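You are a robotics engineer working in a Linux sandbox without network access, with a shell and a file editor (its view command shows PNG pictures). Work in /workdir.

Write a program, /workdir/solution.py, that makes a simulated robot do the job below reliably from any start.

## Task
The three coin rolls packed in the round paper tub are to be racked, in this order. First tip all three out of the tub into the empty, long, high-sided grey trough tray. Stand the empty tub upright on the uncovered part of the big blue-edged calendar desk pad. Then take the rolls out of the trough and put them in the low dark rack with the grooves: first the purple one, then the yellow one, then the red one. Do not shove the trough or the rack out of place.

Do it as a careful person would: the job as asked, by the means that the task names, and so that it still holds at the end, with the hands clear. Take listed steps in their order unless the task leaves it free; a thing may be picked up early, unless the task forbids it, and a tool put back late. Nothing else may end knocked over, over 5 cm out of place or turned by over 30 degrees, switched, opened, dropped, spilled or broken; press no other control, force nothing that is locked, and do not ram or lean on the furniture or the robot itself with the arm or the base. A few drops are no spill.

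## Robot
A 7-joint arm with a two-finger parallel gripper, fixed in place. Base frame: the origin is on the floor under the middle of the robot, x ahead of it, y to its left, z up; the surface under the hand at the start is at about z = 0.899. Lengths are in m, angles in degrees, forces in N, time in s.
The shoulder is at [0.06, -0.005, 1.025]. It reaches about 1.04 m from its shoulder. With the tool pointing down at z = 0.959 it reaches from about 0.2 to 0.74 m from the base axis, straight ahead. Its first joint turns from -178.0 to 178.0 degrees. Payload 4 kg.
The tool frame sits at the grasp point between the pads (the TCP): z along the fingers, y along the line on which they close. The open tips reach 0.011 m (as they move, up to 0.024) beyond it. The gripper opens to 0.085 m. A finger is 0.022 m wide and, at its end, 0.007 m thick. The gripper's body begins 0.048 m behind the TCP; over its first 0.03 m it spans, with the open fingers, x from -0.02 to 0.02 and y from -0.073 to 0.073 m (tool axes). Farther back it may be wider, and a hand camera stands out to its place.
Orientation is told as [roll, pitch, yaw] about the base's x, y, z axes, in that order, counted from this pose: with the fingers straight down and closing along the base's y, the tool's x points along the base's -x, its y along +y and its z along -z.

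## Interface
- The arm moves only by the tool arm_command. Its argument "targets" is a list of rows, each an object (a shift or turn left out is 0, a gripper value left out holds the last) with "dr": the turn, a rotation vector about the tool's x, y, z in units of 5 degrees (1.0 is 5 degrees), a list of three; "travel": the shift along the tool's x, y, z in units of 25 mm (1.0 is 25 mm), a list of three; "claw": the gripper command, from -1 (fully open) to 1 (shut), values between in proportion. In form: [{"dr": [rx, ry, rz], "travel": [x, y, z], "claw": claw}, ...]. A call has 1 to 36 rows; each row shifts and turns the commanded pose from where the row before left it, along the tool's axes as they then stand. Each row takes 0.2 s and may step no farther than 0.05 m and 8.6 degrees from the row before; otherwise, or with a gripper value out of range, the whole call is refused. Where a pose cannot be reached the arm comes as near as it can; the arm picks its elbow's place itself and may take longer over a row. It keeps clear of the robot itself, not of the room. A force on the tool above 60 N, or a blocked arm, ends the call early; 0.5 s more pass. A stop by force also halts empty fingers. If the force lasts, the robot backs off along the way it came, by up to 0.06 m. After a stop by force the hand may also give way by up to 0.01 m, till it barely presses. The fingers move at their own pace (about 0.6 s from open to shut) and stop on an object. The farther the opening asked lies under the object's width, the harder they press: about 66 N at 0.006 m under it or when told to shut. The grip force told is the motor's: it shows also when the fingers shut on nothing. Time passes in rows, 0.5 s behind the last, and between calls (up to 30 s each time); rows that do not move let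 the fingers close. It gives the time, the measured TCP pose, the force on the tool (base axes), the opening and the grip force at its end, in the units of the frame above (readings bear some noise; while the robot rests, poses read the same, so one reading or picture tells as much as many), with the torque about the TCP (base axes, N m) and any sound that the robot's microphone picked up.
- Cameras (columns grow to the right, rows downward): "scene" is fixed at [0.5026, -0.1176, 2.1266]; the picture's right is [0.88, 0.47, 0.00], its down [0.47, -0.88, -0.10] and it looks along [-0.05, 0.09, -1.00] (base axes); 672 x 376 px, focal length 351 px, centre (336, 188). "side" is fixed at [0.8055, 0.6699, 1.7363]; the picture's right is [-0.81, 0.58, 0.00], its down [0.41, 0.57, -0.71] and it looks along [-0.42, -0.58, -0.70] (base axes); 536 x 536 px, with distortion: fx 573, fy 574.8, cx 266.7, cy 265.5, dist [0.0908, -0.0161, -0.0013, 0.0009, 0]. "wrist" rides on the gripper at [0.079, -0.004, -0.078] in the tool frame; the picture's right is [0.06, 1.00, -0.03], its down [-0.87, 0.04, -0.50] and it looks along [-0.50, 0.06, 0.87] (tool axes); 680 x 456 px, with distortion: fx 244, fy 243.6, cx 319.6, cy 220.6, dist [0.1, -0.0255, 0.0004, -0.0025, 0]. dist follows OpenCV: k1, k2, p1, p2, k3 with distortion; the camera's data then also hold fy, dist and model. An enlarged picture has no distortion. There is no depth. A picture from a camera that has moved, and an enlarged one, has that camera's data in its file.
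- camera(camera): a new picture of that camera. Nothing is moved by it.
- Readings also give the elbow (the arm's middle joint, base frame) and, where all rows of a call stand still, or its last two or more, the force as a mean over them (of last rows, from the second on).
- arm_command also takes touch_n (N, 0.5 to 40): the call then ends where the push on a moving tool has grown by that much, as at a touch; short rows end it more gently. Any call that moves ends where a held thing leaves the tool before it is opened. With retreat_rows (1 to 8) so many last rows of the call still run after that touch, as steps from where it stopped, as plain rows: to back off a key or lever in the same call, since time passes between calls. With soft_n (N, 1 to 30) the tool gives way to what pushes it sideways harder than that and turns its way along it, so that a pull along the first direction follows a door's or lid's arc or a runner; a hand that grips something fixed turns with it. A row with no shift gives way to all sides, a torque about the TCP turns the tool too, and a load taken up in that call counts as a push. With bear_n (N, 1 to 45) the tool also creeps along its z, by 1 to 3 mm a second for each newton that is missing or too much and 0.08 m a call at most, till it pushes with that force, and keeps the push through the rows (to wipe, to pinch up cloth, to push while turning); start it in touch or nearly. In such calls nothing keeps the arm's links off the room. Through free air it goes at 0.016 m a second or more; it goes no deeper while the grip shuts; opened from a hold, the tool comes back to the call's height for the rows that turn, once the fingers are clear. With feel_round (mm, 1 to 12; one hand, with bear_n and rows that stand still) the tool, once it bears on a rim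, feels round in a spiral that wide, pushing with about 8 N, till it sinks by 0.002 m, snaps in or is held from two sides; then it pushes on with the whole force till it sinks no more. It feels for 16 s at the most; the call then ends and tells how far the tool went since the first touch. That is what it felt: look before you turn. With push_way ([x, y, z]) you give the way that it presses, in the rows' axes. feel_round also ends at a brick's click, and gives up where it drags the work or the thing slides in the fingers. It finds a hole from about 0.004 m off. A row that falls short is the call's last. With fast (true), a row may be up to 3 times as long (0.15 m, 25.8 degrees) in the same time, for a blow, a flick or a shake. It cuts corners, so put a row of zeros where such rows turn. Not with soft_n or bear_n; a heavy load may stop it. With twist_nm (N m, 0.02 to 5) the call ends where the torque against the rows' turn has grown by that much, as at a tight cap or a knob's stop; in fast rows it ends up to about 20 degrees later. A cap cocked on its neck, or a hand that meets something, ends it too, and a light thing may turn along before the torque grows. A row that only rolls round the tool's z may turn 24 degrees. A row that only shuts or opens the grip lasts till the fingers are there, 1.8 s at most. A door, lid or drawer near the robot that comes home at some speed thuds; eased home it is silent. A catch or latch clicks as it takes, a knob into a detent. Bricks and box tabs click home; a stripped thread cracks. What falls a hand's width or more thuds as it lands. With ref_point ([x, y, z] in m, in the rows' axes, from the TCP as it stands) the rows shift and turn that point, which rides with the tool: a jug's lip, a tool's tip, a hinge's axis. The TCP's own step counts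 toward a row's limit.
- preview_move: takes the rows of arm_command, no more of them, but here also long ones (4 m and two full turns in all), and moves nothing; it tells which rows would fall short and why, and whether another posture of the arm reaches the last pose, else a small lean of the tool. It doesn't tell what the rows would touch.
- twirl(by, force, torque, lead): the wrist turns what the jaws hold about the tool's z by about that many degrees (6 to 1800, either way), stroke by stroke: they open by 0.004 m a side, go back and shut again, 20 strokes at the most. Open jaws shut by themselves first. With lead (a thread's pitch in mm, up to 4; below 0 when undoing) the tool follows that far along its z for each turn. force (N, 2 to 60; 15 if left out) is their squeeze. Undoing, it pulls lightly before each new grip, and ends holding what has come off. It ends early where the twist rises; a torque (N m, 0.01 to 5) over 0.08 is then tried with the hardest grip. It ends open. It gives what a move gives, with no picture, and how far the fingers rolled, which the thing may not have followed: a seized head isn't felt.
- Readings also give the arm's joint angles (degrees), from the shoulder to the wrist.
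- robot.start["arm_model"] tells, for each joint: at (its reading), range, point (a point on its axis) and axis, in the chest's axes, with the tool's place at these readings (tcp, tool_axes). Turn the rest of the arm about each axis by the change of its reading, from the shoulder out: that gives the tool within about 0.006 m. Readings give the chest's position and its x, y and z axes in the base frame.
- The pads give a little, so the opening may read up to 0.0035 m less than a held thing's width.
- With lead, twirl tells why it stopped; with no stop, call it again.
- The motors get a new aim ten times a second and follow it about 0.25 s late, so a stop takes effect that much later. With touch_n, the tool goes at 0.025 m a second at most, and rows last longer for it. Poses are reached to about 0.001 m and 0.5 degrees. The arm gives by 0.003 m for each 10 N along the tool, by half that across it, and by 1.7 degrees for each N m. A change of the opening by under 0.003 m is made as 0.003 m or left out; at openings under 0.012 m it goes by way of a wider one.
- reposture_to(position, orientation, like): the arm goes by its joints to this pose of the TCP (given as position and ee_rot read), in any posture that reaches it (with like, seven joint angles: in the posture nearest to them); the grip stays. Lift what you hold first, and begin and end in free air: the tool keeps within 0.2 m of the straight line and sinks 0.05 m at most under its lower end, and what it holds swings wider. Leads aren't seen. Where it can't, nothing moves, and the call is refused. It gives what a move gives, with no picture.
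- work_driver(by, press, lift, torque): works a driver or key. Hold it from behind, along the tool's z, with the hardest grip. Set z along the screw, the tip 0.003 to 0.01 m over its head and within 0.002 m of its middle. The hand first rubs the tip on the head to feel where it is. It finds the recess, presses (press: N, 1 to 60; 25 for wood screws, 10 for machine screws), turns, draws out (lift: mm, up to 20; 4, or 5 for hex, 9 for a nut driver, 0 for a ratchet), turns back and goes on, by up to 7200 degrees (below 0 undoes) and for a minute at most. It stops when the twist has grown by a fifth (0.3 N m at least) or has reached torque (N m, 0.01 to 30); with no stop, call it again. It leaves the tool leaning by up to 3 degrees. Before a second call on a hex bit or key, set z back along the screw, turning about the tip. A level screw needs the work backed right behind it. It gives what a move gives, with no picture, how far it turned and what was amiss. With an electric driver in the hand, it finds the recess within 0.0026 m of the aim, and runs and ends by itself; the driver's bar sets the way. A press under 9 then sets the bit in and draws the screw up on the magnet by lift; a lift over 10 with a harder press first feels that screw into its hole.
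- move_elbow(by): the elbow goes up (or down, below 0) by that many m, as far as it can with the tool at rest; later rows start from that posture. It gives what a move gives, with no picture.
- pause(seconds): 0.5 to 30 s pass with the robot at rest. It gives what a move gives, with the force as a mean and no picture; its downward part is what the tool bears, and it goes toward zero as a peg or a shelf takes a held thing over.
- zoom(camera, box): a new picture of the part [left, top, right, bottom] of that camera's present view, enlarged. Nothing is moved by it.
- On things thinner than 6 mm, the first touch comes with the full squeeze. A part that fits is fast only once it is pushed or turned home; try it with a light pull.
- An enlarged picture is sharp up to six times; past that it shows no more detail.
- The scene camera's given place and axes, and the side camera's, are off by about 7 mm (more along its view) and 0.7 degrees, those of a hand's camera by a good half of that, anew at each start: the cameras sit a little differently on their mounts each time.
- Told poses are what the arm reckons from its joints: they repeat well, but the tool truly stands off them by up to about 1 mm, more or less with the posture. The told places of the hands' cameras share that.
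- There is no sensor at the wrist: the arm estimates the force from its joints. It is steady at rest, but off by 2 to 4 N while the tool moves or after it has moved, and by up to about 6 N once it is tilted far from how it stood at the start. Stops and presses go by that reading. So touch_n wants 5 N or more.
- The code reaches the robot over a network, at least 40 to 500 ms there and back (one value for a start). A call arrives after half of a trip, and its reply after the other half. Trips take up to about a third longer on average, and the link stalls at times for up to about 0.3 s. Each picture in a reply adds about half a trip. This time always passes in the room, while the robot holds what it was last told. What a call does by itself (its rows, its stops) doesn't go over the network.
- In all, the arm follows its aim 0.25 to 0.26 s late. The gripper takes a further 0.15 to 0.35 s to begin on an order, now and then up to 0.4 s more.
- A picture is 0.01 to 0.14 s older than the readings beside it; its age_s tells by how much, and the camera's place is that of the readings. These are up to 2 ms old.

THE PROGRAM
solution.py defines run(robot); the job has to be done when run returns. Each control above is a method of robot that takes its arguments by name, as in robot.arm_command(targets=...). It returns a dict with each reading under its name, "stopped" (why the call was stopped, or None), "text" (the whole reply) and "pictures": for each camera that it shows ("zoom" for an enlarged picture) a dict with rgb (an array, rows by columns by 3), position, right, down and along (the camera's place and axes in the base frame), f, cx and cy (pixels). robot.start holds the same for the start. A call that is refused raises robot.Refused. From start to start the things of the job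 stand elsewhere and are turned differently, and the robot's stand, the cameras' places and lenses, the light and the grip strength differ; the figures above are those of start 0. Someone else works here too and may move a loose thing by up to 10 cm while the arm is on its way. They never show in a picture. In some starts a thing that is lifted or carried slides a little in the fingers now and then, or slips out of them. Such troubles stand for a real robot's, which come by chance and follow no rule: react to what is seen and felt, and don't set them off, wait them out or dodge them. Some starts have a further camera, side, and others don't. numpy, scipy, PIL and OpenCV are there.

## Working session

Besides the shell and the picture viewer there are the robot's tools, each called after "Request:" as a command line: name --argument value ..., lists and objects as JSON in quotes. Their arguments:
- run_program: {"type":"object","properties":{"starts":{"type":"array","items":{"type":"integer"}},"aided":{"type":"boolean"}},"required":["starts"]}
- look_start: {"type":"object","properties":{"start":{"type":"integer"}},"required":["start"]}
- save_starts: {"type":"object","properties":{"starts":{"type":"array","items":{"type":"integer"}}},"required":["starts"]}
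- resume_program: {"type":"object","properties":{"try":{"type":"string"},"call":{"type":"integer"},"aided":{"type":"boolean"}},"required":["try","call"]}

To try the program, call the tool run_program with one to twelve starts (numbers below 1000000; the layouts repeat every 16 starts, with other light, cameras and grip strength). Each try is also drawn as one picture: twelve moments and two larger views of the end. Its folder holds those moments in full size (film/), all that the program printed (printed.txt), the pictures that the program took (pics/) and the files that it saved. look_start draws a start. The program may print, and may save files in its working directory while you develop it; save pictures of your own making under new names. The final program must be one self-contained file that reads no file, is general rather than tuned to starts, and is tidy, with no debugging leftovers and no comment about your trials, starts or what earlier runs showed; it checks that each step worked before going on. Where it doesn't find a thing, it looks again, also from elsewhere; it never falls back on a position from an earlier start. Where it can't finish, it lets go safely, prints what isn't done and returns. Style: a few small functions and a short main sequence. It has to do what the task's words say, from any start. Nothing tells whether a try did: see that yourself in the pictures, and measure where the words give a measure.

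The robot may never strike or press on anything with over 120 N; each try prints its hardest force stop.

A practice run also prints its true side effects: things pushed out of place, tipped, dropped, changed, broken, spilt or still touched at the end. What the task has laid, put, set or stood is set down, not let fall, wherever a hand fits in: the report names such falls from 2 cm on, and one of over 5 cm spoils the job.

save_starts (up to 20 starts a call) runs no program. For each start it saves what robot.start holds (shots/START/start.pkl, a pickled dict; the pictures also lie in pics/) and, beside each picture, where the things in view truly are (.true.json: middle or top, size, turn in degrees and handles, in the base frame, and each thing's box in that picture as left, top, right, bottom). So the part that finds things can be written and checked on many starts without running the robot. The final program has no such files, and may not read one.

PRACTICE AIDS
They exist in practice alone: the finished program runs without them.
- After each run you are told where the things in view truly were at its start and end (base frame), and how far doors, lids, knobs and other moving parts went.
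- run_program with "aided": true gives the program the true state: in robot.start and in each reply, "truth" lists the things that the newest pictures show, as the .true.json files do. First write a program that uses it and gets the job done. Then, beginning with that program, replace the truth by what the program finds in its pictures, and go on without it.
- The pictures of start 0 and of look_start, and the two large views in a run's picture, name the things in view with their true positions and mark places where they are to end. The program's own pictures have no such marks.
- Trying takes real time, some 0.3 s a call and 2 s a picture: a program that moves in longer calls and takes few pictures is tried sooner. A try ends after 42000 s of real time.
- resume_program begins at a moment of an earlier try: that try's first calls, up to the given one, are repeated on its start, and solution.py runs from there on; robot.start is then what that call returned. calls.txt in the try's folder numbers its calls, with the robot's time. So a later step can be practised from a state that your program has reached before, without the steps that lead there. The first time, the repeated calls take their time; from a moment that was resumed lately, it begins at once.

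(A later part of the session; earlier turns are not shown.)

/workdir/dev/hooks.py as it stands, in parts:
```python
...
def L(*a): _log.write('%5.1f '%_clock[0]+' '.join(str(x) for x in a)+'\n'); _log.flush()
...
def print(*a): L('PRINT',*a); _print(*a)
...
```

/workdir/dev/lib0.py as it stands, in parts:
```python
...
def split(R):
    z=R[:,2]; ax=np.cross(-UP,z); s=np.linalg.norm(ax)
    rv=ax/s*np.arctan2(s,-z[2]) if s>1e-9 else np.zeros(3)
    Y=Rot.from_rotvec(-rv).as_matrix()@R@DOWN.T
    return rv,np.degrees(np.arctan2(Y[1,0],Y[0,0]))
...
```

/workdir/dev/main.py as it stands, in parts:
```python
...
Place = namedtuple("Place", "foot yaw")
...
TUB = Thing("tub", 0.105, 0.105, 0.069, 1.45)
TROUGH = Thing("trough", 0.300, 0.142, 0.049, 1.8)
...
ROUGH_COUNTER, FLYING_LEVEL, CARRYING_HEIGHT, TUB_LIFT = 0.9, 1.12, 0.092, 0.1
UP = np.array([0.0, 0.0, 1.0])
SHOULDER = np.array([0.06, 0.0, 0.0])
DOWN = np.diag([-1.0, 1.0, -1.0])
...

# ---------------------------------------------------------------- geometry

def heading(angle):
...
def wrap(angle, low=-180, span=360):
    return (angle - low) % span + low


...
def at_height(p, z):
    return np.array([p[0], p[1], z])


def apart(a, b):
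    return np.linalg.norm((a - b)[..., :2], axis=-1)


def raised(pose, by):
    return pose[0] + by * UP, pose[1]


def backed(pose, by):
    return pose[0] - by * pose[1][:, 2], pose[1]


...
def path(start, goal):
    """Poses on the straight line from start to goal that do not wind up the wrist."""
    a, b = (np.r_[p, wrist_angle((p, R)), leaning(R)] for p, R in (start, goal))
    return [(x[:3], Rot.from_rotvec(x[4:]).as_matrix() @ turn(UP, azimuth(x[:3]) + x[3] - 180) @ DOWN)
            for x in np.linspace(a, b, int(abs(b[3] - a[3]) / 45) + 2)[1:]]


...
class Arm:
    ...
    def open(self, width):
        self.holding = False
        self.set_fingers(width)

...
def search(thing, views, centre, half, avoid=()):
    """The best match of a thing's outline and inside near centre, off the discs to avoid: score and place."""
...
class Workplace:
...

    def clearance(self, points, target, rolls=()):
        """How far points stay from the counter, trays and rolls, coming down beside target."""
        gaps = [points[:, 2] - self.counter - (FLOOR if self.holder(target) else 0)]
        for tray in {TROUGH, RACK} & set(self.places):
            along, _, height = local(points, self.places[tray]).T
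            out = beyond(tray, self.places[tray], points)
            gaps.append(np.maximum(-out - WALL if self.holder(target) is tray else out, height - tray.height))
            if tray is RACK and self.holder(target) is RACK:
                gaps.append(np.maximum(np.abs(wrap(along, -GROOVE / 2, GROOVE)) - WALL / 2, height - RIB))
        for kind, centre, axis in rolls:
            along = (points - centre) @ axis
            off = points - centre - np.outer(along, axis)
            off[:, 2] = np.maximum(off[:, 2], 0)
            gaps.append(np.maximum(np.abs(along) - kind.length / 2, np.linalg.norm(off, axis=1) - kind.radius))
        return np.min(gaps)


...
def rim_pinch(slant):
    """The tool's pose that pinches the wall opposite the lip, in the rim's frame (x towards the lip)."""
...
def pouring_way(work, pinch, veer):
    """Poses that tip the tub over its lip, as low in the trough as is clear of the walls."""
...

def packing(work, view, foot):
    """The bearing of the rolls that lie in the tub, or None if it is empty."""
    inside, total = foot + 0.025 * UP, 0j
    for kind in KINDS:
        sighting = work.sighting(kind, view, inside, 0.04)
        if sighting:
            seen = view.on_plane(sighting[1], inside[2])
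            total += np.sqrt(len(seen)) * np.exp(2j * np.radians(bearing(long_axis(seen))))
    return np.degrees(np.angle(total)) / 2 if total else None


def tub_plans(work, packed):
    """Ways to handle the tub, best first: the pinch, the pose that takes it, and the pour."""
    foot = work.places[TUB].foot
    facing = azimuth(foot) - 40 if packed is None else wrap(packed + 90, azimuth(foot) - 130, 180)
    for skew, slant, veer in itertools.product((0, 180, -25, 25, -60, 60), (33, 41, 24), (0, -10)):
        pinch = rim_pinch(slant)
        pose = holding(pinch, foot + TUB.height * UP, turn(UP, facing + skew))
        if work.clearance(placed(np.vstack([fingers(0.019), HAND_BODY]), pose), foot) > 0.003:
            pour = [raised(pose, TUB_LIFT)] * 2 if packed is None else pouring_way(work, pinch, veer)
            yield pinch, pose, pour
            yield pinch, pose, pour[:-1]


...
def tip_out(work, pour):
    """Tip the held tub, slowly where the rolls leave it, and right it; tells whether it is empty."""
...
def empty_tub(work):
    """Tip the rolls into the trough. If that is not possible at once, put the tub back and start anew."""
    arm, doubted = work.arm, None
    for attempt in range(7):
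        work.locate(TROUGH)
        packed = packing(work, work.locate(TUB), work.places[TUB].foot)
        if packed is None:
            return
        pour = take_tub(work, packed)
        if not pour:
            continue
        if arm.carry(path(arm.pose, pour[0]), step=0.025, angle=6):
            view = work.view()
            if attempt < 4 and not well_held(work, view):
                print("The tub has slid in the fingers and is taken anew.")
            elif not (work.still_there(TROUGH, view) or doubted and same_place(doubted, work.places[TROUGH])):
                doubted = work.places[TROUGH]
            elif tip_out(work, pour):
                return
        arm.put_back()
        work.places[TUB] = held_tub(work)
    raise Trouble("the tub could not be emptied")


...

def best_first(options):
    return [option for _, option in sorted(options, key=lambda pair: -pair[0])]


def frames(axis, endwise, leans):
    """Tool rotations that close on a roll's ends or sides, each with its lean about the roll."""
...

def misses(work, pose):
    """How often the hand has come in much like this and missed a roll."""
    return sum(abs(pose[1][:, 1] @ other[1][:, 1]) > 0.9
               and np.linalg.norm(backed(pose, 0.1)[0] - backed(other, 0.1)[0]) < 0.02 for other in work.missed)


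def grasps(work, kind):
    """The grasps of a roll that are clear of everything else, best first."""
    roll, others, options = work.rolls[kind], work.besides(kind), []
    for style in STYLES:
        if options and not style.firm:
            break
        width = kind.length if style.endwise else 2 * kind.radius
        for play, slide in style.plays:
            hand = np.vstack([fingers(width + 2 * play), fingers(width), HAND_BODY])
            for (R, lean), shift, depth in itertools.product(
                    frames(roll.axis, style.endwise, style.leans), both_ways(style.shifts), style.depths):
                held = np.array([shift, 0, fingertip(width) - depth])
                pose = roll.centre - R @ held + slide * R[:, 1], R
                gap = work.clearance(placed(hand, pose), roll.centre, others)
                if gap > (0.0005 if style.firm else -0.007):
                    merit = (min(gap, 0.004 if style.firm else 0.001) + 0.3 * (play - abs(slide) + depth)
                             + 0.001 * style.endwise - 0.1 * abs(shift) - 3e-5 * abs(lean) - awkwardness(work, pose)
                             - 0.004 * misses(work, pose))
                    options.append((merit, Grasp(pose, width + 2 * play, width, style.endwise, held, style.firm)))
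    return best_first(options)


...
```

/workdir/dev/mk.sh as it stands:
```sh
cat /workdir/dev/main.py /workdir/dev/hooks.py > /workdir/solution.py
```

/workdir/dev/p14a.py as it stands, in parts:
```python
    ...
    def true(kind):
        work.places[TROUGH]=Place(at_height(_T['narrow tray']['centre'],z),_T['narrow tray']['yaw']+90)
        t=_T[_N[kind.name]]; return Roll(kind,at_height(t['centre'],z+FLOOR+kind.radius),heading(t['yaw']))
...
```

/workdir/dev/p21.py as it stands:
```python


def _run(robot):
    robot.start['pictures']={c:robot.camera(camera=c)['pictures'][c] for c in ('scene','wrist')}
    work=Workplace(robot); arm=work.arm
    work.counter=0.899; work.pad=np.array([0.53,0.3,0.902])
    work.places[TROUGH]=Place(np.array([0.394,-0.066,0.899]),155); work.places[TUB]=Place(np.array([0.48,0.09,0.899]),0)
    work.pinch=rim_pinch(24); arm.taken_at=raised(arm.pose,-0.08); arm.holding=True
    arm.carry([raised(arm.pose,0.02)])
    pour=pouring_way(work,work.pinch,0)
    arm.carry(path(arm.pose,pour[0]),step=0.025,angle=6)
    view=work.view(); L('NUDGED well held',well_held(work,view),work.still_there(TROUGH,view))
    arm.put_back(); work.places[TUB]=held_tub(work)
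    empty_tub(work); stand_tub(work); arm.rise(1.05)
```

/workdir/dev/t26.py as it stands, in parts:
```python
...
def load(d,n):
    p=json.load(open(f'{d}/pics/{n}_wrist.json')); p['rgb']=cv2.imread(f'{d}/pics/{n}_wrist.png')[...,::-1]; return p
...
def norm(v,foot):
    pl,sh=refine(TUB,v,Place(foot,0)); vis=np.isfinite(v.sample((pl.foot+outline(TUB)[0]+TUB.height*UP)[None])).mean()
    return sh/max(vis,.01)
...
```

```bash
cd /workdir && grep -h "#\(2[5-9]\|5[0-9]\|6[0-3]\|9[0-7]\|12[5-9]\|13[01]\) " runs/065_start655022/log.txt | grep -v picture | cut -c1-110; echo; grep -B14 -A9 "107.2     tub in hand" runs/064_start655022/log.txt | grep "#" | cut -c1-130; sed -n '/#7[7-9] /,/#90 /p' runs/065_start655022/log.txt | grep "preview\|refus" | cut -c1-160
```

```text
215.7   #25 arm_co 2 [0.5323, 0.0477, 1.1206] q [-4, 29, -11, 56, -2, 102, 136] w 0.0188 g 0 F [-0.2, 2.7, -0.
217.9   #26 repost 0 [0.4747, -0.0029, 1.1203] q [-26, 22, -7, 76, -28, 98, 129] w 0.0188 g 0 F [-0.6, 1.7, 2.
219.6   #28 arm_co 3 [0.4748, -0.0026, 1.0527] q [-27, 24, -7, 84, -27, 88, 134] w 0.0188 g 0 F [0.2, 1.6, 1.6
245.3   #50 arm_co 2 [0.531, 0.056, 1.1205] q [-3, 29, -11, 56, -1, 103, 135] w 0.018 g 0 F [-0.8, 1.6, 1.0] 
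247.5   #51 repost 0 [0.4522, -0.0084, 1.1204] q [-28, 21, -8, 76, -26, 100, 134] w 0.018 g 0 F [-0.4, 0.7, 3.
249.2   #53 arm_co 3 [0.4508, -0.0066, 1.0534] q [-28, 23, -8, 86, -25, 90, 138] w 0.018 g 0 F [-0.1, 1.0, 1.6
251.3   #56 arm_co 3 [0.3951, 0.0672, 1.0128] q [-24, 16, -11, 105, -28, 76, 138] w 0.018 g 0 F [-0.6, 0.0, 2.
254.1   #57 arm_co 6 [0.4006, 0.0699, 0.9629] q [-24, 21, -11, 109, -29, 68, 142] w 0.018 g 0 F [0.3, 0.6, 1.4
255.5   #58 arm_co 1 [0.4008, 0.0696, 0.9637] q [-23, 21, -11, 109, -29, 68, 141] w 0.0064 g 57 F [0.6, -0.2, 
257.7   #59 arm_co 7 [0.4003, 0.0696, 1.0628] q [-24, 14, -11, 98, -28, 85, 133] w 0.006 g 57 F [0.7, 0.6, -2.
263.2   #60 arm_co 24 [0.4294, 0.0318, 1.0639] q [-10, -3, -37, 116, 34, 55, -66] w 0.006 g 57 F [-1.1, 2.5, -
268.1   #62 arm_co 19 [0.4036, -0.0231, 1.065] q [54, -51, 66, 145, -6, 9, -16] w 0.0056 g 56 F [-0.2, -1.6, -
271.5   #63 arm_co 13 [0.4305, 0.0312, 1.0649] q [6, -4, -20, 116, 34, 55, -67] w 0.0052 g 56 F [-0.4, 2.3, -5
307.3   #90 arm_co 3 [0.3842, 0.0747, 1.0129] q [-22, 16, -10, 105, -28, 78, 140] w 0.0188 g 0 F [1.5, 1.1, 1.
310.1   #91 arm_co 6 [0.3894, 0.0776, 0.9625] q [-22, 20, -11, 110, -28, 69, 144] w 0.0188 g 0 F [0.4, -0.1, 0
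311.5   #92 arm_co 1 [0.3896, 0.0775, 0.9626] q [-22, 21, -11, 109, -28, 69, 144] w 0.0068 g 59 F [0.2, 0.1, 1
313.7   #93 arm_co 7 [0.3888, 0.0771, 1.0629] q [-22, 13, -11, 98, -27, 86, 135] w 0.0068 g 58 F [0.1, 0.8, -5
319.9   #94 arm_co 27 [0.4306, 0.0282, 1.0639] q [-8, -3, -34, 116, 34, 55, -67] w 0.0068 g 58 F [-1.0, 2.0, -
324.5   #96 arm_co 19 [0.4065, -0.022, 1.0658] q [53, -47, 65, 145, -17, 9, -5] w 0.0068 g 58 F [-0.5, -1.9, -
327.9   #97 arm_co 12 [0.4304, 0.0288, 1.064] q [-2, -3, -28, 116, 34, 55, -67] w 0.0068 g 58 F [-0.4, 1.1, -7
366.9   #125 arm_co 6 [0.3868, 0.0723, 0.9624] q [-22, 22, -11, 108, -26, 71, 146] w 0.018 g 0 F [0.7, 1.0, 1.
368.5   #126 arm_co 1 [0.3866, 0.0723, 0.9626] q [-21, 22, -11, 108, -25, 71, 145] w 0.0068 g 58 F [-0.2, 0.6,
370.7   #127 arm_co 7 [0.3863, 0.0726, 1.0627] q [-22, 15, -12, 96, -25, 88, 138] w 0.0068 g 58 F [-0.8, -1.3,
377.1   #128 arm_co 28 [0.4303, 0.028, 1.0641] q [-4, -3, -31, 116, 35, 55, -67] w 0.0068 g 58 F [0.1, 2.2, -5
386.5   #130 arm_co 19 [0.3997, -0.0345, 1.0642] q [110, -101, 7, 144, 75, 95, -117] w 0.0064 g 58 F [0.0, 0.7
389.9   #131 arm_co 13 [0.4301, 0.03, 1.0649] q [134, -39, 63, 118, 65, 98, -104] w 0.0064 g 58 F [-0.8, 2.0, 

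 87.3   #73 arm_co 3 [0.4802, -0.0234, 1.1208] q [-36, 23, -10, 78, -34, 96, 125] w 0.0188 g 0 F [-0.2, 0.4, 1.5] 
 88.3   #74 repost 0 [0.4806, -0.0246, 1.1204] q [-36, 23, -10, 78, -34, 96, 125] w 0.0188 g 0 F [-1.2, 1.5, 0.5] 
 90.3   #76 arm_co 4 [0.4797, -0.0243, 1.0402] q [-36, 26, -10, 88, -33, 85, 133] w 0.0188 g 0 F [0.1, 0.5, 1.9] 
 90.3   #77 preview  row 8, 9, 10, 11, 12, 13, 14 (row 8: joint 4 at its end (1 is at the shoulder); short by 0.012 m and 9.0 degr
 92.5   #79 arm_co 3 [0.4796, -0.0242, 1.1197] q [-36, 23, -11, 79, -33, 96, 125] w 0.0188 g 0 F [1.1, 0.5, 2.3] 
 93.5   #80 repost 0 [0.4809, -0.0243, 1.12] q [-36, 23, -11, 78, -34, 96, 125] w 0.0188 g 0 F [0.1, 1.1, 1.3] 
 95.4   #82 arm_co 4 [0.4794, -0.0239, 1.0403] q [-37, 26, -11, 89, -33, 85, 133] w 0.0188 g 0 F [-1.0, -0.1, 1.4] 
 95.4   #83 preview  row 8, 9, 10, 11, 12, 13 (row 8: joint 4 at its end (1 is at the shoulder); short by 0.012 m and 8.0 degrees;
 97.5   #85 arm_co 3 [0.4793, -0.0247, 1.1208] q [-37, 23, -11, 78, -33, 96, 125] w 0.0188 g 0 F [-0.2, 0.3, -0.4] 
 99.0   #86 repost 0 [0.4742, 0.0017, 1.1196] q [-24, 14, -7, 82, -23, 87, 115] w 0.0188 g 0 F [-0.1, 0.9, 1.3] 
100.7   #88 arm_co 3 [0.4752, 0.0023, 1.0677] q [-24, 15, -8, 90, -24, 79, 118] w 0.0188 g 0 F [-0.4, -1.0, 1.4] 
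100.7   #90 picture 8 wrist
102.9   #91 arm_co 3 [0.4455, 0.0801, 1.0153] q [-17, 12, -11, 105, -25, 64, 114] w 0.0188 g 0 F [-0.7, 2.5, 2.4] 
105.8   #92 arm_co 6 [0.4514, 0.0808, 0.9645] q [-17, 17, -12, 109, -27, 55, 118] w 0.0188 g 0 F [-0.5, -0.3, 0.8] 
107.2   #93 arm_co 1 [0.4514, 0.0805, 0.9648] q [-17, 17, -12, 109, -26, 56, 117] w 0.006 g 57 F [-0.5, -0.4, 1.1] 
109.4   #94 arm_co 7 [0.4505, 0.0801, 1.0657] q [-17, 10, -12, 97, -24, 73, 110] w 0.006 g 57 F [-0.5, -0.7, -3.1] 
114.3   #95 arm_co 21 [0.4386, 0.0261, 1.0657] q [4, 0, -18, 108, 25, 61, -55] w 0.006 g 58 F [0.0, 0.9, -6.1] 
114.3   #96 picture 9 wrist
119.4   #97 arm_co 19 [0.4036, -0.0492, 1.0575] q [-23, 28, 56, 138, -69, 107, 82] w 0.006 g 57 F [-0.2, 0.6, -4.8] 
```

```bash
cd /workdir; python - <<'E'
import pickle,glob
s=pickle.load(open(sorted(glob.glob('/workdir/shots/*/start.pkl'))[0],'rb'))
print(s['arm_model'])
E
```

```text
{'at': [-2.93, 1.53, 30.66, 77.03, -0.94, 101.74, -146.63], 'range': [[-175.0, 175.0], [-126.0, 126.0], [-175.0, 175.0], [2.0, 145.0], [-175.0, 175.0], [-117.0, 117.0], [-175.0, 175.0]], 'point': [[0.06, 0.0, -0.1284], [0.0597, -0.0054, 0.0], [0.065, -0.012, 0.2103], [0.0742, -0.007, 0.4205], [0.2481, -0.1141, 0.4625], [0.3348, -0.1711, 0.4839], [0.3349, -0.1705, 0.3165]], 'axis': [[0.0, 0.0, 1.0], [0.0512, 0.9987, 0.0], [-0.0267, 0.0014, -0.9996], [0.5531, 0.833, -0.0136], [-0.8174, 0.5394, -0.202], [0.5504, 0.8349, 0.0025], [-0.0001, -0.0029, 1.0]], 'slides': [False, False, False, False, False, False, False], 'tcp': [0.3349, -0.1701, 0.1744], 'tool_axes': [[-1.0, 0.0004, -0.0001], [0.0004, 1.0, 0.0029], [0.0001, 0.0029, -1.0]]}
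```

```bash
cd /workdir; cat > dev/t30.py <<'E'
import sys,glob,json,numpy as np
sys.path.insert(0,'/workdir/dev')
from main import *
class W(Workplace):
    def __init__(s): s.places={}; s.rolls={}
lay={}
for d in glob.glob('/workdir/shots/*'):
    n=int(d.split('/')[-1])
    T=json.load(open(glob.glob(d+'/pics/*scene.true.json')[0])); T=T if isinstance(T,list) else T.get('things',T)
    T={t['name']:t for t in T}
    if 'narrow tray' in T and 'paper tub' in T: lay[n%16]=T
def work_of(n):
    T=lay[n]; t=T['narrow tray']; w=W(); w.counter=t['foot_top_z'][0]
    w.places[TROUGH]=Place(at_height(t['centre'],w.counter),t['yaw']+90); w.places[TUB]=Place(at_height(T['paper tub']['centre'],w.counter),0); return w
S=np.array([0.06,0,1.025])
if __name__=='__main__':
  for n in sorted(lay):
    w=work_of(n); out=[]
    for slant in (41,33,24,15):
        for veer in (0,-10):
            P=np.array([backed(p,0.3095)[0] for p in pouring_way(w,rim_pinch(slant),veer)])
            out.append('%3.0f/%3.0f'%(1000*np.linalg.norm(P-S,axis=1).min(),1000*apart(P,S).min()))
    print(n,w.places[TROUGH].foot[:2],'dir',wrap(w.places[TROUGH].yaw,-150,90),*out)
  w=work_of(14); print(np.array([backed(p,0.3095)[0]-S for p in pouring_way(w,rim_pinch(33),0)]).round(3).T)
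E
python dev/t30.py
```

```text
0 [0.402 0.   ] dir -74.0 301/123 265/142 341/161 307/179 385/208 353/225 426/258 398/274
1 [ 0.468 -0.068] dir -97.0 291/208 249/211 336/245 295/248 386/291 347/294 434/340 397/344
2 [ 0.483 -0.114] dir -85.0 330/202 345/231 375/240 390/269 423/287 440/316 469/337 487/366
3 [ 0.482 -0.081] dir -96.0 315/220 272/227 360/258 318/265 409/304 370/312 457/354 421/363
4 [ 0.47 -0.11] dir -92.0 349/206 307/227 393/245 353/264 441/292 403/309 486/342 451/359
5 [ 0.398 -0.088] dir -87.0 297/130 274/146 338/168 318/184 382/214 365/230 424/263 410/280
6 [ 0.345 -0.193] dir -106.0 299/125 276/141 339/162 318/178 383/208 364/225 424/257 408/275
7 [ 0.393 -0.056] dir -82.0 293/118 267/135 333/157 310/173 377/203 356/219 418/253 401/269
8 [ 0.415 -0.054] dir -78.0 307/128 297/152 347/167 339/190 391/213 385/237 433/263 429/287
9 [ 0.493 -0.052] dir -78.0 333/203 339/230 377/241 385/268 426/288 435/315 472/338 483/365
10 [ 0.393 -0.018] dir -80.0 306/119 275/135 346/158 317/171 389/205 363/218 430/254 406/267
11 [ 0.469 -0.127] dir -100.0 325/215 283/227 370/253 328/266 419/300 380/313 466/350 430/364
12 [ 0.42  -0.083] dir -89.0 312/154 295/169 354/192 338/206 400/238 386/253 443/288 431/303
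13 [ 0.439 -0.038] dir -89.0 287/170 246/179 332/207 291/218 380/254 341/266 426/304 390/317
14 [ 0.394 -0.066] dir -115.0 194/126 147/111 238/160 193/149 288/206 245/198 335/256 294/250
15 [ 0.486 -0.051] dir -87.0 332/213 296/229 378/252 342/269 427/299 392/317 473/349 442/367
[[ 0.235  0.195  0.153  0.114  0.094  0.08   0.073  0.068  0.065  0.064]
 [ 0.127  0.041 -0.049 -0.132 -0.174 -0.204 -0.22  -0.23  -0.238 -0.238]
 [ 0.297  0.304  0.271  0.2    0.147  0.098  0.055  0.019 -0.017 -0.013]]
```

```bash
cd /workdir && python - <<'E'
import glob,re,numpy as np
for run in ('03[5-7]','04[3-7]','064'):
    out=[]
    for d in sorted(glob.glob(f'runs/{run}*')):
        try: L=open(d+'/log.txt').read().split('\n')
        except: continue
        Q=np.array([eval(re.search(r' q (\[[^\]]*\])',L[i+1])[1]) for i,l in enumerate(L) if 'tub in hand' in l])
        A=np.array([eval(m[1]) for l in L if (m:=re.search(r' q (\[[^\]]*\])',l))])
        if len(Q): out.append('%d:%d/%d/%d(%d)'%(int(d.split('start')[1])%16,abs(Q[:,1]).max(),Q[:,3].max(),abs(Q[:,5]).max(),abs(A[:,1]).max()))
    print(run,*sorted(out,key=lambda s:int(s.split(':')[0])))
E
grep -A1 "tub in hand" runs/064_start55/log.txt runs/064_start655022/log.txt| grep "#" | cut -c25-125
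```

```text
03[5-7] 0:68/130/102(68) 0:67/130/103(67) 1:45/129/106(62) 1:45/129/102(61) 2:52/124/102(61) 2:52/124/102(72) 3:45/123/103(55) 3:45/129/101(55) 4:46/120/101(53) 4:46/120/102(46) 5:57/130/105(57) 5:51/130/106(57) 6:45/130/113(51) 6:45/135/114(56) 7:80/131/106(80) 7:62/132/106(63) 7:69/131/107(69) 8:58/129/104(58) 8:59/129/104(59) 9:51/123/102(59) 9:51/123/102(55) 10:62/128/108(62) 11:45/122/102(45) 12:49/128/110(65) 13:62/129/102(62) 13:75/131/52(75) 14:54/145/92(54) 15:48/121/102(48) 15:48/120/101(49)
04[3-7] 2:51/124/102(57) 3:45/129/102(51) 4:47/120/101(49) 5:54/130/105(54) 6:49/135/112(51) 7:59/132/114(64) 12:48/122/106(48) 12:48/128/110(48) 12:49/128/110(49) 12:48/127/109(48) 12:49/128/111(49) 12:49/128/111(49) 14:52/145/94(52)
064 3:45/123/102(52) 7:67/128/106(67) 7:80/128/107(80) 7:68/128/106(68) 13:45/129/113(48) 14:45/138/107(45)
- 67.0   #45 arm_co 1 [0.4285, 0.1724, 0.9586] q [-6, 17, -8, 116, -41, 51, 123] w 0.0064 g 76 F [-1.
- 69.1   #46 arm_co 7 [0.4284, 0.1726, 1.0586] q [-6, 9, -7, 104, -35, 67, 110] w 0.0064 g 75 F [-0.8
- 73.1   #47 arm_co 16 [0.3716, 0.0629, 1.0591] q [-21, -23, -28, 128, -7, 39, 6] w 0.0064 g 76 F [-0
- 77.8   #49 arm_co 19 [0.3827, -0.0194, 1.0245] q [-31, 36, 35, 126, -59, 107, 89] w 0.0064 g 76 F [
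- 85.7   #50 arm_co 36 [0.3838, -0.0247, 1.0318] q [-53, 44, 7, 124, -59, 103, 81] w 0.0064 g 76 F [-
- 92.9   #51 arm_co 33 [0.3843, -0.0251, 1.0879] q [-66, 46, -12, 125, -61, 102, 67] w 0.0064 g 76 F 
- 98.6   #52 arm_co 19 [0.3711, 0.0637, 1.0598] q [-86, -52, -36, 128, -56, 78, 70] w 0.0064 g 76 F [
-102.0   #55 arm_co 11 [0.3779, 0.42, 1.059] q [-80, -67, -55, 102, -86, 98, 68] w 0.0064 g 76 F [-1.
-103.0   #56 arm_co 2 [0.3786, 0.4188, 1.0144] q [-82, -73, -55, 108, -92, 100, 71] w 0.0064 g 76 F [
-106.3   #57 arm_co 6 [0.3783, 0.4189, 0.9618] q [-82, -80, -57, 114, -98, 101, 74] w 0.0064 g 76 F [
.txt-107.2   #93 arm_co 1 [0.4514, 0.0805, 0.9648] q [-17, 17, -12, 109, -26, 56, 117] w 0.006 g 57 F
.txt-109.4   #94 arm_co 7 [0.4505, 0.0801, 1.0657] q [-17, 10, -12, 97, -24, 73, 110] w 0.006 g 57 F 
.txt-114.3   #95 arm_co 21 [0.4386, 0.0261, 1.0657] q [4, 0, -18, 108, 25, 61, -55] w 0.006 g 58 F [0
.txt-119.4   #97 arm_co 19 [0.4036, -0.0492, 1.0575] q [-23, 28, 56, 138, -69, 107, 82] w 0.006 g 57 
.txt-127.4   #98 arm_co 36 [0.3937, -0.0699, 1.0483] q [-62, 40, 11, 136, -69, 101, 88] w 0.006 g 57 
.txt-134.6   #99 arm_co 32 [0.3855, -0.0864, 1.0969] q [-77, 45, -8, 135, -69, 101, 81] w 0.006 g 57 
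.txt-139.6   #100 arm_co 19 [0.4377, 0.0256, 1.0662] q [-91, -35, -70, 107, -26, 62, 2] w 0.006 g 58 
.txt-143.4   #103 arm_co 10 [0.5053, 0.332, 1.0706] q [-99, -31, -108, 86, -37, 60, 37] w 0.0056 g 56
.txt-144.6   #104 arm_co 2 [0.5059, 0.3312, 1.0249] q [-100, -32, -110, 92, -41, 54, 40] w 0.0056 g 5
.txt-147.8   #105 arm_co 6 [0.5057, 0.3324, 0.9698] q [-101, -36, -114, 98, -47, 47, 45] w 0.0056 g 5
```

```bash
cd /workdir && python - <<'E'
s=open('dev/main.py').read()
def rep(a,b,n=1):
    global s
    assert s.count(a)==n,(a,s.count(a))
    s=s.replace(a,b)
rep('SHOULDER = np.array([0.06, 0.0, 0.0])','SHOULDER = np.array([0.06, 0.0, 1.025])')
a=s.index('def misses(work, pose):'); b=s.index('def grasps(work, kind):')
s=s[:a]+s[b:]
rep('misses(work, pose))','work.misses(pose))')
rep('''    def clearance(self, points''','''    def misses(self, pose):
        """How often a step has failed with the hand posed much like this."""
        return sum(abs(pose[1][:, 1] @ other[1][:, 1]) > 0.9
                   and np.linalg.norm(backed(pose, 0.1)[0] - backed(other, 0.1)[0]) < 0.02 for other in self.missed)

    def clearance(self, points''')
rep('''def packing(work, view, foot):''','''def pours(work, pinches):
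    """The pinches with ways of tipping; last come those that fold the wrist up to the shoulder or have failed."""
    options = []
    for pinch, veer in itertools.product(pinches, (0, 10, -10)):
        way = pouring_way(work, pinch, veer)
        stretch = min(np.linalg.norm(backed(pose, 0.31)[0] - SHOULDER) for pose in way)
        if stretch > 0.265:
            options.append((min(stretch, 0.3) - 0.05 * work.misses(way[3]), (pinch, way)))
    return best_first(options)


def packing(work, view, foot):''')
rep('''    for skew, slant, veer in itertools.product((0, 180, -25, 25, -60, 60), (33, 41, 24), (0, -10)):
        pinch = rim_pinch(slant)
''','''    pinches = [rim_pinch(slant) for slant in (33, 41, 24, 15)]
    options = [(pinch, None) for pinch in pinches] if packed is None else pours(work, pinches)
    for skew, (pinch, way) in itertools.product((0, 180, -25, 25, -60, 60), options):
''')
rep('''pour = [raised(pose, TUB_LIFT)] * 2 if packed is None else pouring_way(work, pinch, veer)''','''pour = way or [raised(pose, TUB_LIFT)] * 2''')
rep('''            elif tip_out(work, pour):
                return
''','''            elif tip_out(work, pour):
                return
            else:
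                work.missed.append(pour[3])
''')
bf='''def best_first(options):
    return [option for _, option in sorted(options, key=lambda pair: -pair[0])]


'''
rep(bf,'')
rep('''# ---------------------------------------------------------------- geometry
''',bf+'''# ---------------------------------------------------------------- geometry
''')
open('dev/main.py','w').write(s)
E
awk 'length>120' dev/main.py; grep -n "SHOULDER" dev/main.py | cut -c1-140
python - <<'E'
import sys,time; sys.path.insert(0,'/workdir/dev')
from t30 import *
for n in (14,13,0):
    w=work_of(n); w.missed=[]; t=time.time(); P=pours(w,[rim_pinch(s) for s in (33,41,24,15)])
    print(n,round(time.time()-t,2),[(round(np.degrees(np.arcsin(abs(p[1][1,2])))),round(1000*min(np.linalg.norm(backed(x,.31)[0]-SHOULDER) for x in way))) for p,way in P])
E
cat dev/main.py dev/hooks.py dev/p21.py > solution.py
```

```text
30:SHOULDER = np.array([0.06, 0.0, 1.025])
91:    return bearing(p - SHOULDER)
115:    return at_height(SHOULDER + min(apart(p, SHOULDER), 0.58) * heading(azimuth(p)), max(p[2], FLYING_LEVEL)), R
510:        yield [self.look(at_height(SHOULDER + 0.48 * heading(angle), self.counter), angle - 180, 0.34)
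745:        stretch = min(np.linalg.norm(backed(pose, 0.31)[0] - SHOULDER) for pose in way)
894:    far = apart(backed(pose, 0.23)[0], SHOULDER) - 0.62
936:                merit = (min(gap, 0.003) - 0.3 * offset ** 2 - 0.01 * apart(centre, SHOULDER) - 5e-5 * abs(lean)
14 0.44 [(24, 326), (15, 335), (15, 371), (15, 294), (24, 288), (33, 280)]
13 0.3 [(33, 332), (33, 350), (41, 308), (24, 380), (24, 396), (24, 341), (15, 426), (15, 439), (15, 390), (33, 291), (41, 287)]
0 0.3 [(33, 341), (33, 323), (33, 307), (41, 301), (24, 385), (24, 365), (24, 353), (15, 426), (15, 404), (15, 398), (41, 285)]
```

Request:
resume_program --try "061_start655022" --call 167 --aided true

```text
start 655022: the program ran to its end; ended at 295 s after 104 calls; force stops 0; side effects: tub tipped; tub was dropped, not set down; picture: runs/066_start655022/film.png
truly, at the start (base frame, m): paper tub middle [0.499, 0.083, 0.934], turned -85.0 degrees; narrow tray middle [0.394, -0.066, 0.924], turned 65.0 degrees; desk pad top [0.506, 0.265, 0.902], turned -96.0 degrees; two euro coin roll middle [0.513, 0.084, 0.916], turned 95.0 degrees; coin roll tray middle [0.321, -0.401, 0.908], turned 91.0 degrees; one euro coin roll middle [0.486, 0.082, 0.915], turned 95.0 degrees; five cent coin roll middle [0.497, 0.082, 0.934], turned -85.0 degrees
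truly, at the end (base frame, m): paper tub middle [0.414, -0.055, 0.951], turned 158.0 degrees; narrow tray middle [0.394, -0.066, 0.924], turned 65.0 degrees; desk pad top [0.506, 0.265, 0.902], turned -96.0 degrees; two euro coin roll middle [0.418, -0.046, 0.929], turned -30.0 degrees; coin roll tray middle [0.321, -0.401, 0.908], turned 91.0 degrees; one euro coin roll middle [0.403, -0.087, 0.919], turned -78.0 degrees; five cent coin roll middle [0.392, -0.127, 0.914], turned 155.0 degrees; player card middle [0.696, -0.164, 0.947], turned -93.0 degrees; player card middle [0.66, -0.162, 0.947], turned -93.0 degrees; player card middle [0.732, -0.166, 0.947], turned -93.0 degrees; player card middle [0.624, -0.16, 0.947], turned -93.0 degrees; player card middle [0.588, -0.158, 0.947], turned -93.0 degrees; card rack middle [0.658, -0.162, 0.912], turned -93.0 degrees; seven key middle [0.635, -0.259, 0.919], slid to -0.0 (shut 0.0, open 0.002); four key middle [0.609, -0.256, 0.919], slid to -0.0 (shut 0.0, open 0.002); eight key middle [0.632, -0.287, 0.919], slid to -0.0 (shut 0.0, open 0.002)
truly, parts that move: pay out key slides from 0 (shut) to 2 (open) mm: -0 at the start, -0 to -0 on the way, -0 at the end; ok key slides from 0 (shut) to 2 (open) mm: -0 at the start, -0 to -0 on the way, -0 at the end; plus five key slides from 0 (shut) to 2 (open) mm: -0 at the start, -0 to -0 on the way, -0 at the end; plus ten key slides from 0 (shut) to 2 (open) mm: -0 at the start, -0 to -0 on the way, -0 at the end; zero key slides from 0 (shut) to 2 (open) mm: -0 at the start, -0 to -0 on the way, -0 at the end; comma key slides from 0 (shut) to 2 (open) mm: -0 at the start, -0 to -0 on the way, -0 at the end; one key slides from 0 (shut) to 2 (open) mm: -0 at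 the start, -0 to -0 on the way, -0 at the end; equals key slides from 0 (shut) to 2 (open) mm: -0 at the start, -0 to -0 on the way, -0 at the end
What the hand held slipped out at 187 s.
```

```bash
cd /workdir && head -14 runs/066_start655022/log.txt | cut -c1-200; grep -l "slipped" runs/*/printed.txt | wc -l; ls runs | wc -l; for f in $(grep -l "slipped\|left the tool" runs/*/printed.txt runs/*/log.txt | xargs -n1 dirname | sort -u); do echo -n "${f#runs/}: "; grep -o "at [0-9]* s" $f/printed.txt | tr -d 'ats\n'; echo; done
```

```text
179.4   #1 picture 0 scene
179.4   #2 picture 1 wrist
181.3     tub in hand [-20.   34.3  61.9] tilt 14 foot 58
181.3   #3 arm_co 1 [0.4305, 0.0815, 1.0639] q [-17, 8, -10, 100, -25, 74, 114] w 0.006 g 57 F [0.2, 0.2, -3.6] 
187.0     moved tub [0.471, 0.095, 1.004] -> [0.411, -0.058, 0.951] yaw 154.0 tilt 84
187.0     moved purple [0.485, 0.1, 0.982] -> [0.416, -0.05, 0.929] yaw -33.0 tilt 116
187.0     moved yellow [0.455, 0.088, 0.989] -> [0.397, -0.088, 0.922] yaw -65.0 tilt 112
187.0     moved red [0.473, 0.092, 1.002] -> [0.392, -0.128, 0.914] yaw 155.0 tilt 161
187.0   #4 arm_co 24 [0.4383, 0.026, 1.0648] q [3, 1, -19, 108, 25, 61, -56] w 0.0 g 47 F [-0.3, 1.3, -0.6] STOP stopped in row 24: the held thing left the tool; the commanded pose is now the measured
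187.0 PRINT What the hand held slipped out at 187 s.
187.0     moved tub [0.411, -0.058, 0.951] -> [0.414, -0.055, 0.951] yaw 158.0 tilt 84
187.0     moved purple [0.416, -0.05, 0.929] -> [0.418, -0.046, 0.929] yaw -30.0 tilt 116
187.0     moved yellow [0.397, -0.088, 0.922] -> [0.403, -0.087, 0.919] yaw -78.0 tilt 116
187.0   #5 picture 2 wrist
21
224
003_start3: 
012_start13: 
017_start26: 
019_start46: 
022_start45: 
023_start45: 
024_start44: 
030_start60: 
035_start70: 
036_start61: 
036_start73: 
036_start81: 
037_start85: 
043_start146: 
043_start148: 
045_start50005:  71 
045_start50007:  257  365 
045_start70010:  257 
045_start90002:  63  277 
045_start90009:  182 
049_start310001:  231  330  358  415  444  473  562  592  622  651 
049_start310014:  241 
050_start310001:  341 
053_start310001:  374  399 
054_start73:  112  272 
056_start310001: 
058_start310001:  371  480 
059_start147:  244  400  432  461 
059_start45:  168 
059_start64:  219 
060_start480003:  74 
060_start480007:  188  230 
061_start480015:  77  276  313  441 
061_start655014:  213  242  271  335 
061_start655022:  109 
065_start655022:  228  442 
066_start655022:  187 
```

```bash
cd /workdir && cat > dev/t31.py <<'E'
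import glob,re,sys,numpy as np
rows=[]
for d in sorted(glob.glob('/workdir/runs/'+sys.argv[1]+'*')):
    try: L=open(d+'/log.txt').read().split('\n')
    except: continue
    cur=None
    for i,l in enumerate(L):
        m=re.search(r'tub in hand \[([^\]]*)\] tilt (\d+) foot (-?\d+)',l)
        if m:
            p=np.array(m[1].split(),float); n=L[i+1]
            if ' arm_co 1 ' in n and abs(int(m[3]))<3 and int(m[2])<6 and 'STOP' not in n and cur is None:
                w,g=re.search(r' w ([\d.]+) g (\d+)',n).groups(); cur=dict(d=d.split('/')[-1].replace('_start','_'),p=p,w=float(w),g=int(g),seq=[],out=''); rows.append(cur)
            elif cur: cur['seq'].append((round(np.linalg.norm(p-cur['p'])),int(m[2])))
        elif cur and 'left the tool' in l: cur['out']='LOST%d'%len(cur['seq']); cur=None
        elif cur and re.search(r' w 0.0[1-9]',l): cur=None
print(len(rows))
bad=lambda r:r['out'] or max([s[0] for s in r['seq'][:5]],default=0)>6
for r in sorted(rows,key=lambda r:r['p'][0]):
    if bad(r): print(r['d'],r['p'],r['w'],r['g'],r['seq'][:5],r['out'])
for name,key,edges in (('x',lambda r:r['p'][0],[-30,-17,-16,-15,-14,-13,0]),('w',lambda r:r['w'],[0,.0058,.0062,.0066,.007,1]),('g',lambda r:r['g'],[0,30,40,55,100])):
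    print(name,[(b,sum(bool(bad(r)) for r in rows if a<=key(r)<b),sum(a<=key(r)<b for r in rows)) for a,b in zip(edges,edges[1:])])
E
python dev/t31.py 0[3-6]
```

```text
98
035_70 [-17.   44.1  32.1] 0.0064 58 [(1, 0), (4, 4), (4, 81), (7, 113), (7, 8)] 
065_655022 [-16.6  43.9  31. ] 0.0064 57 [(7, 3), (8, 3), (10, 66), (15, 12), (19, 15)] 
037_87 [-16.5  45.3  32.4] 0.0067 28 [(1, 1), (8, 10), (7, 59)] 
065_655022 [-16.4  43.4  30.7] 0.0064 57 [(50, 29)] LOST1
065_655022 [-16.3  44.3  31.3] 0.006 57 [(1, 1)] LOST1
030_60 [-16.2  46.   31.4] 0.0067 77 [] LOST0
030_45 [-16.1  44.4  30.9] 0.0067 25 [(12, 13), (12, 14), (10, 80), (11, 113), (11, 12)] 
059_310001 [-16.1  44.4  31.3] 0.0064 86 [(1, 1), (2, 3), (5, 80), (7, 99), (7, 114)] 
043_150 [-15.9  45.1  30.1] 0.006 76 [(11, 5), (11, 9)] 
054_45 [-15.9  43.7  32.5] 0.0063 25 [(11, 14), (11, 14), (11, 80), (10, 99), (11, 113)] 
036_78 [-15.8  45.2  31.3] 0.0059 53 [(9, 4), (12, 8), (13, 81), (13, 113), (13, 10)] 
064_45 [-15.8  43.7  32.3] 0.0067 25 [(11, 13), (11, 13), (10, 80), (9, 98), (9, 113)] 
059_45 [-15.7  44.   32. ] 0.0063 25 [(11, 14), (11, 15), (11, 81), (11, 98), (11, 113)] 
032_52 [-15.6  43.9  31.2] 0.0068 35 [(1, 1), (7, 9), (8, 81), (8, 113), (7, 9)] 
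054_73 [-15.6  44.1  29.4] 0.0064 74 [(1, 0), (1, 1), (1, 80), (1, 98), (1, 113)] LOST6
035_64 [-15.1  45.4  30.1] 0.0068 30 [(4, 3), (6, 7), (7, 79), (8, 112), (10, 14)] 
035_63 [-14.9  45.1  30.2] 0.0069 26 [(13, 2), (13, 2), (10, 77), (11, 112), (10, 4)] 
037_85 [-14.6  46.7  30.3] 0.0066 33 [(0, 2)] LOST1
x [(-17, 0, np.int64(2)), (-16, 8, np.int64(32)), (-15, 8, np.int64(46)), (-14, 2, np.int64(14)), (-13, 0, np.int64(2)), (0, 0, np.int64(2))]
w [(0.0058, 0, 0), (0.0062, 3, 13), (0.0066, 7, 40), (0.007, 8, 44), (1, 0, 1)]
g [(30, 6, 17), (40, 3, 13), (55, 1, 8), (100, 8, 60)]
```

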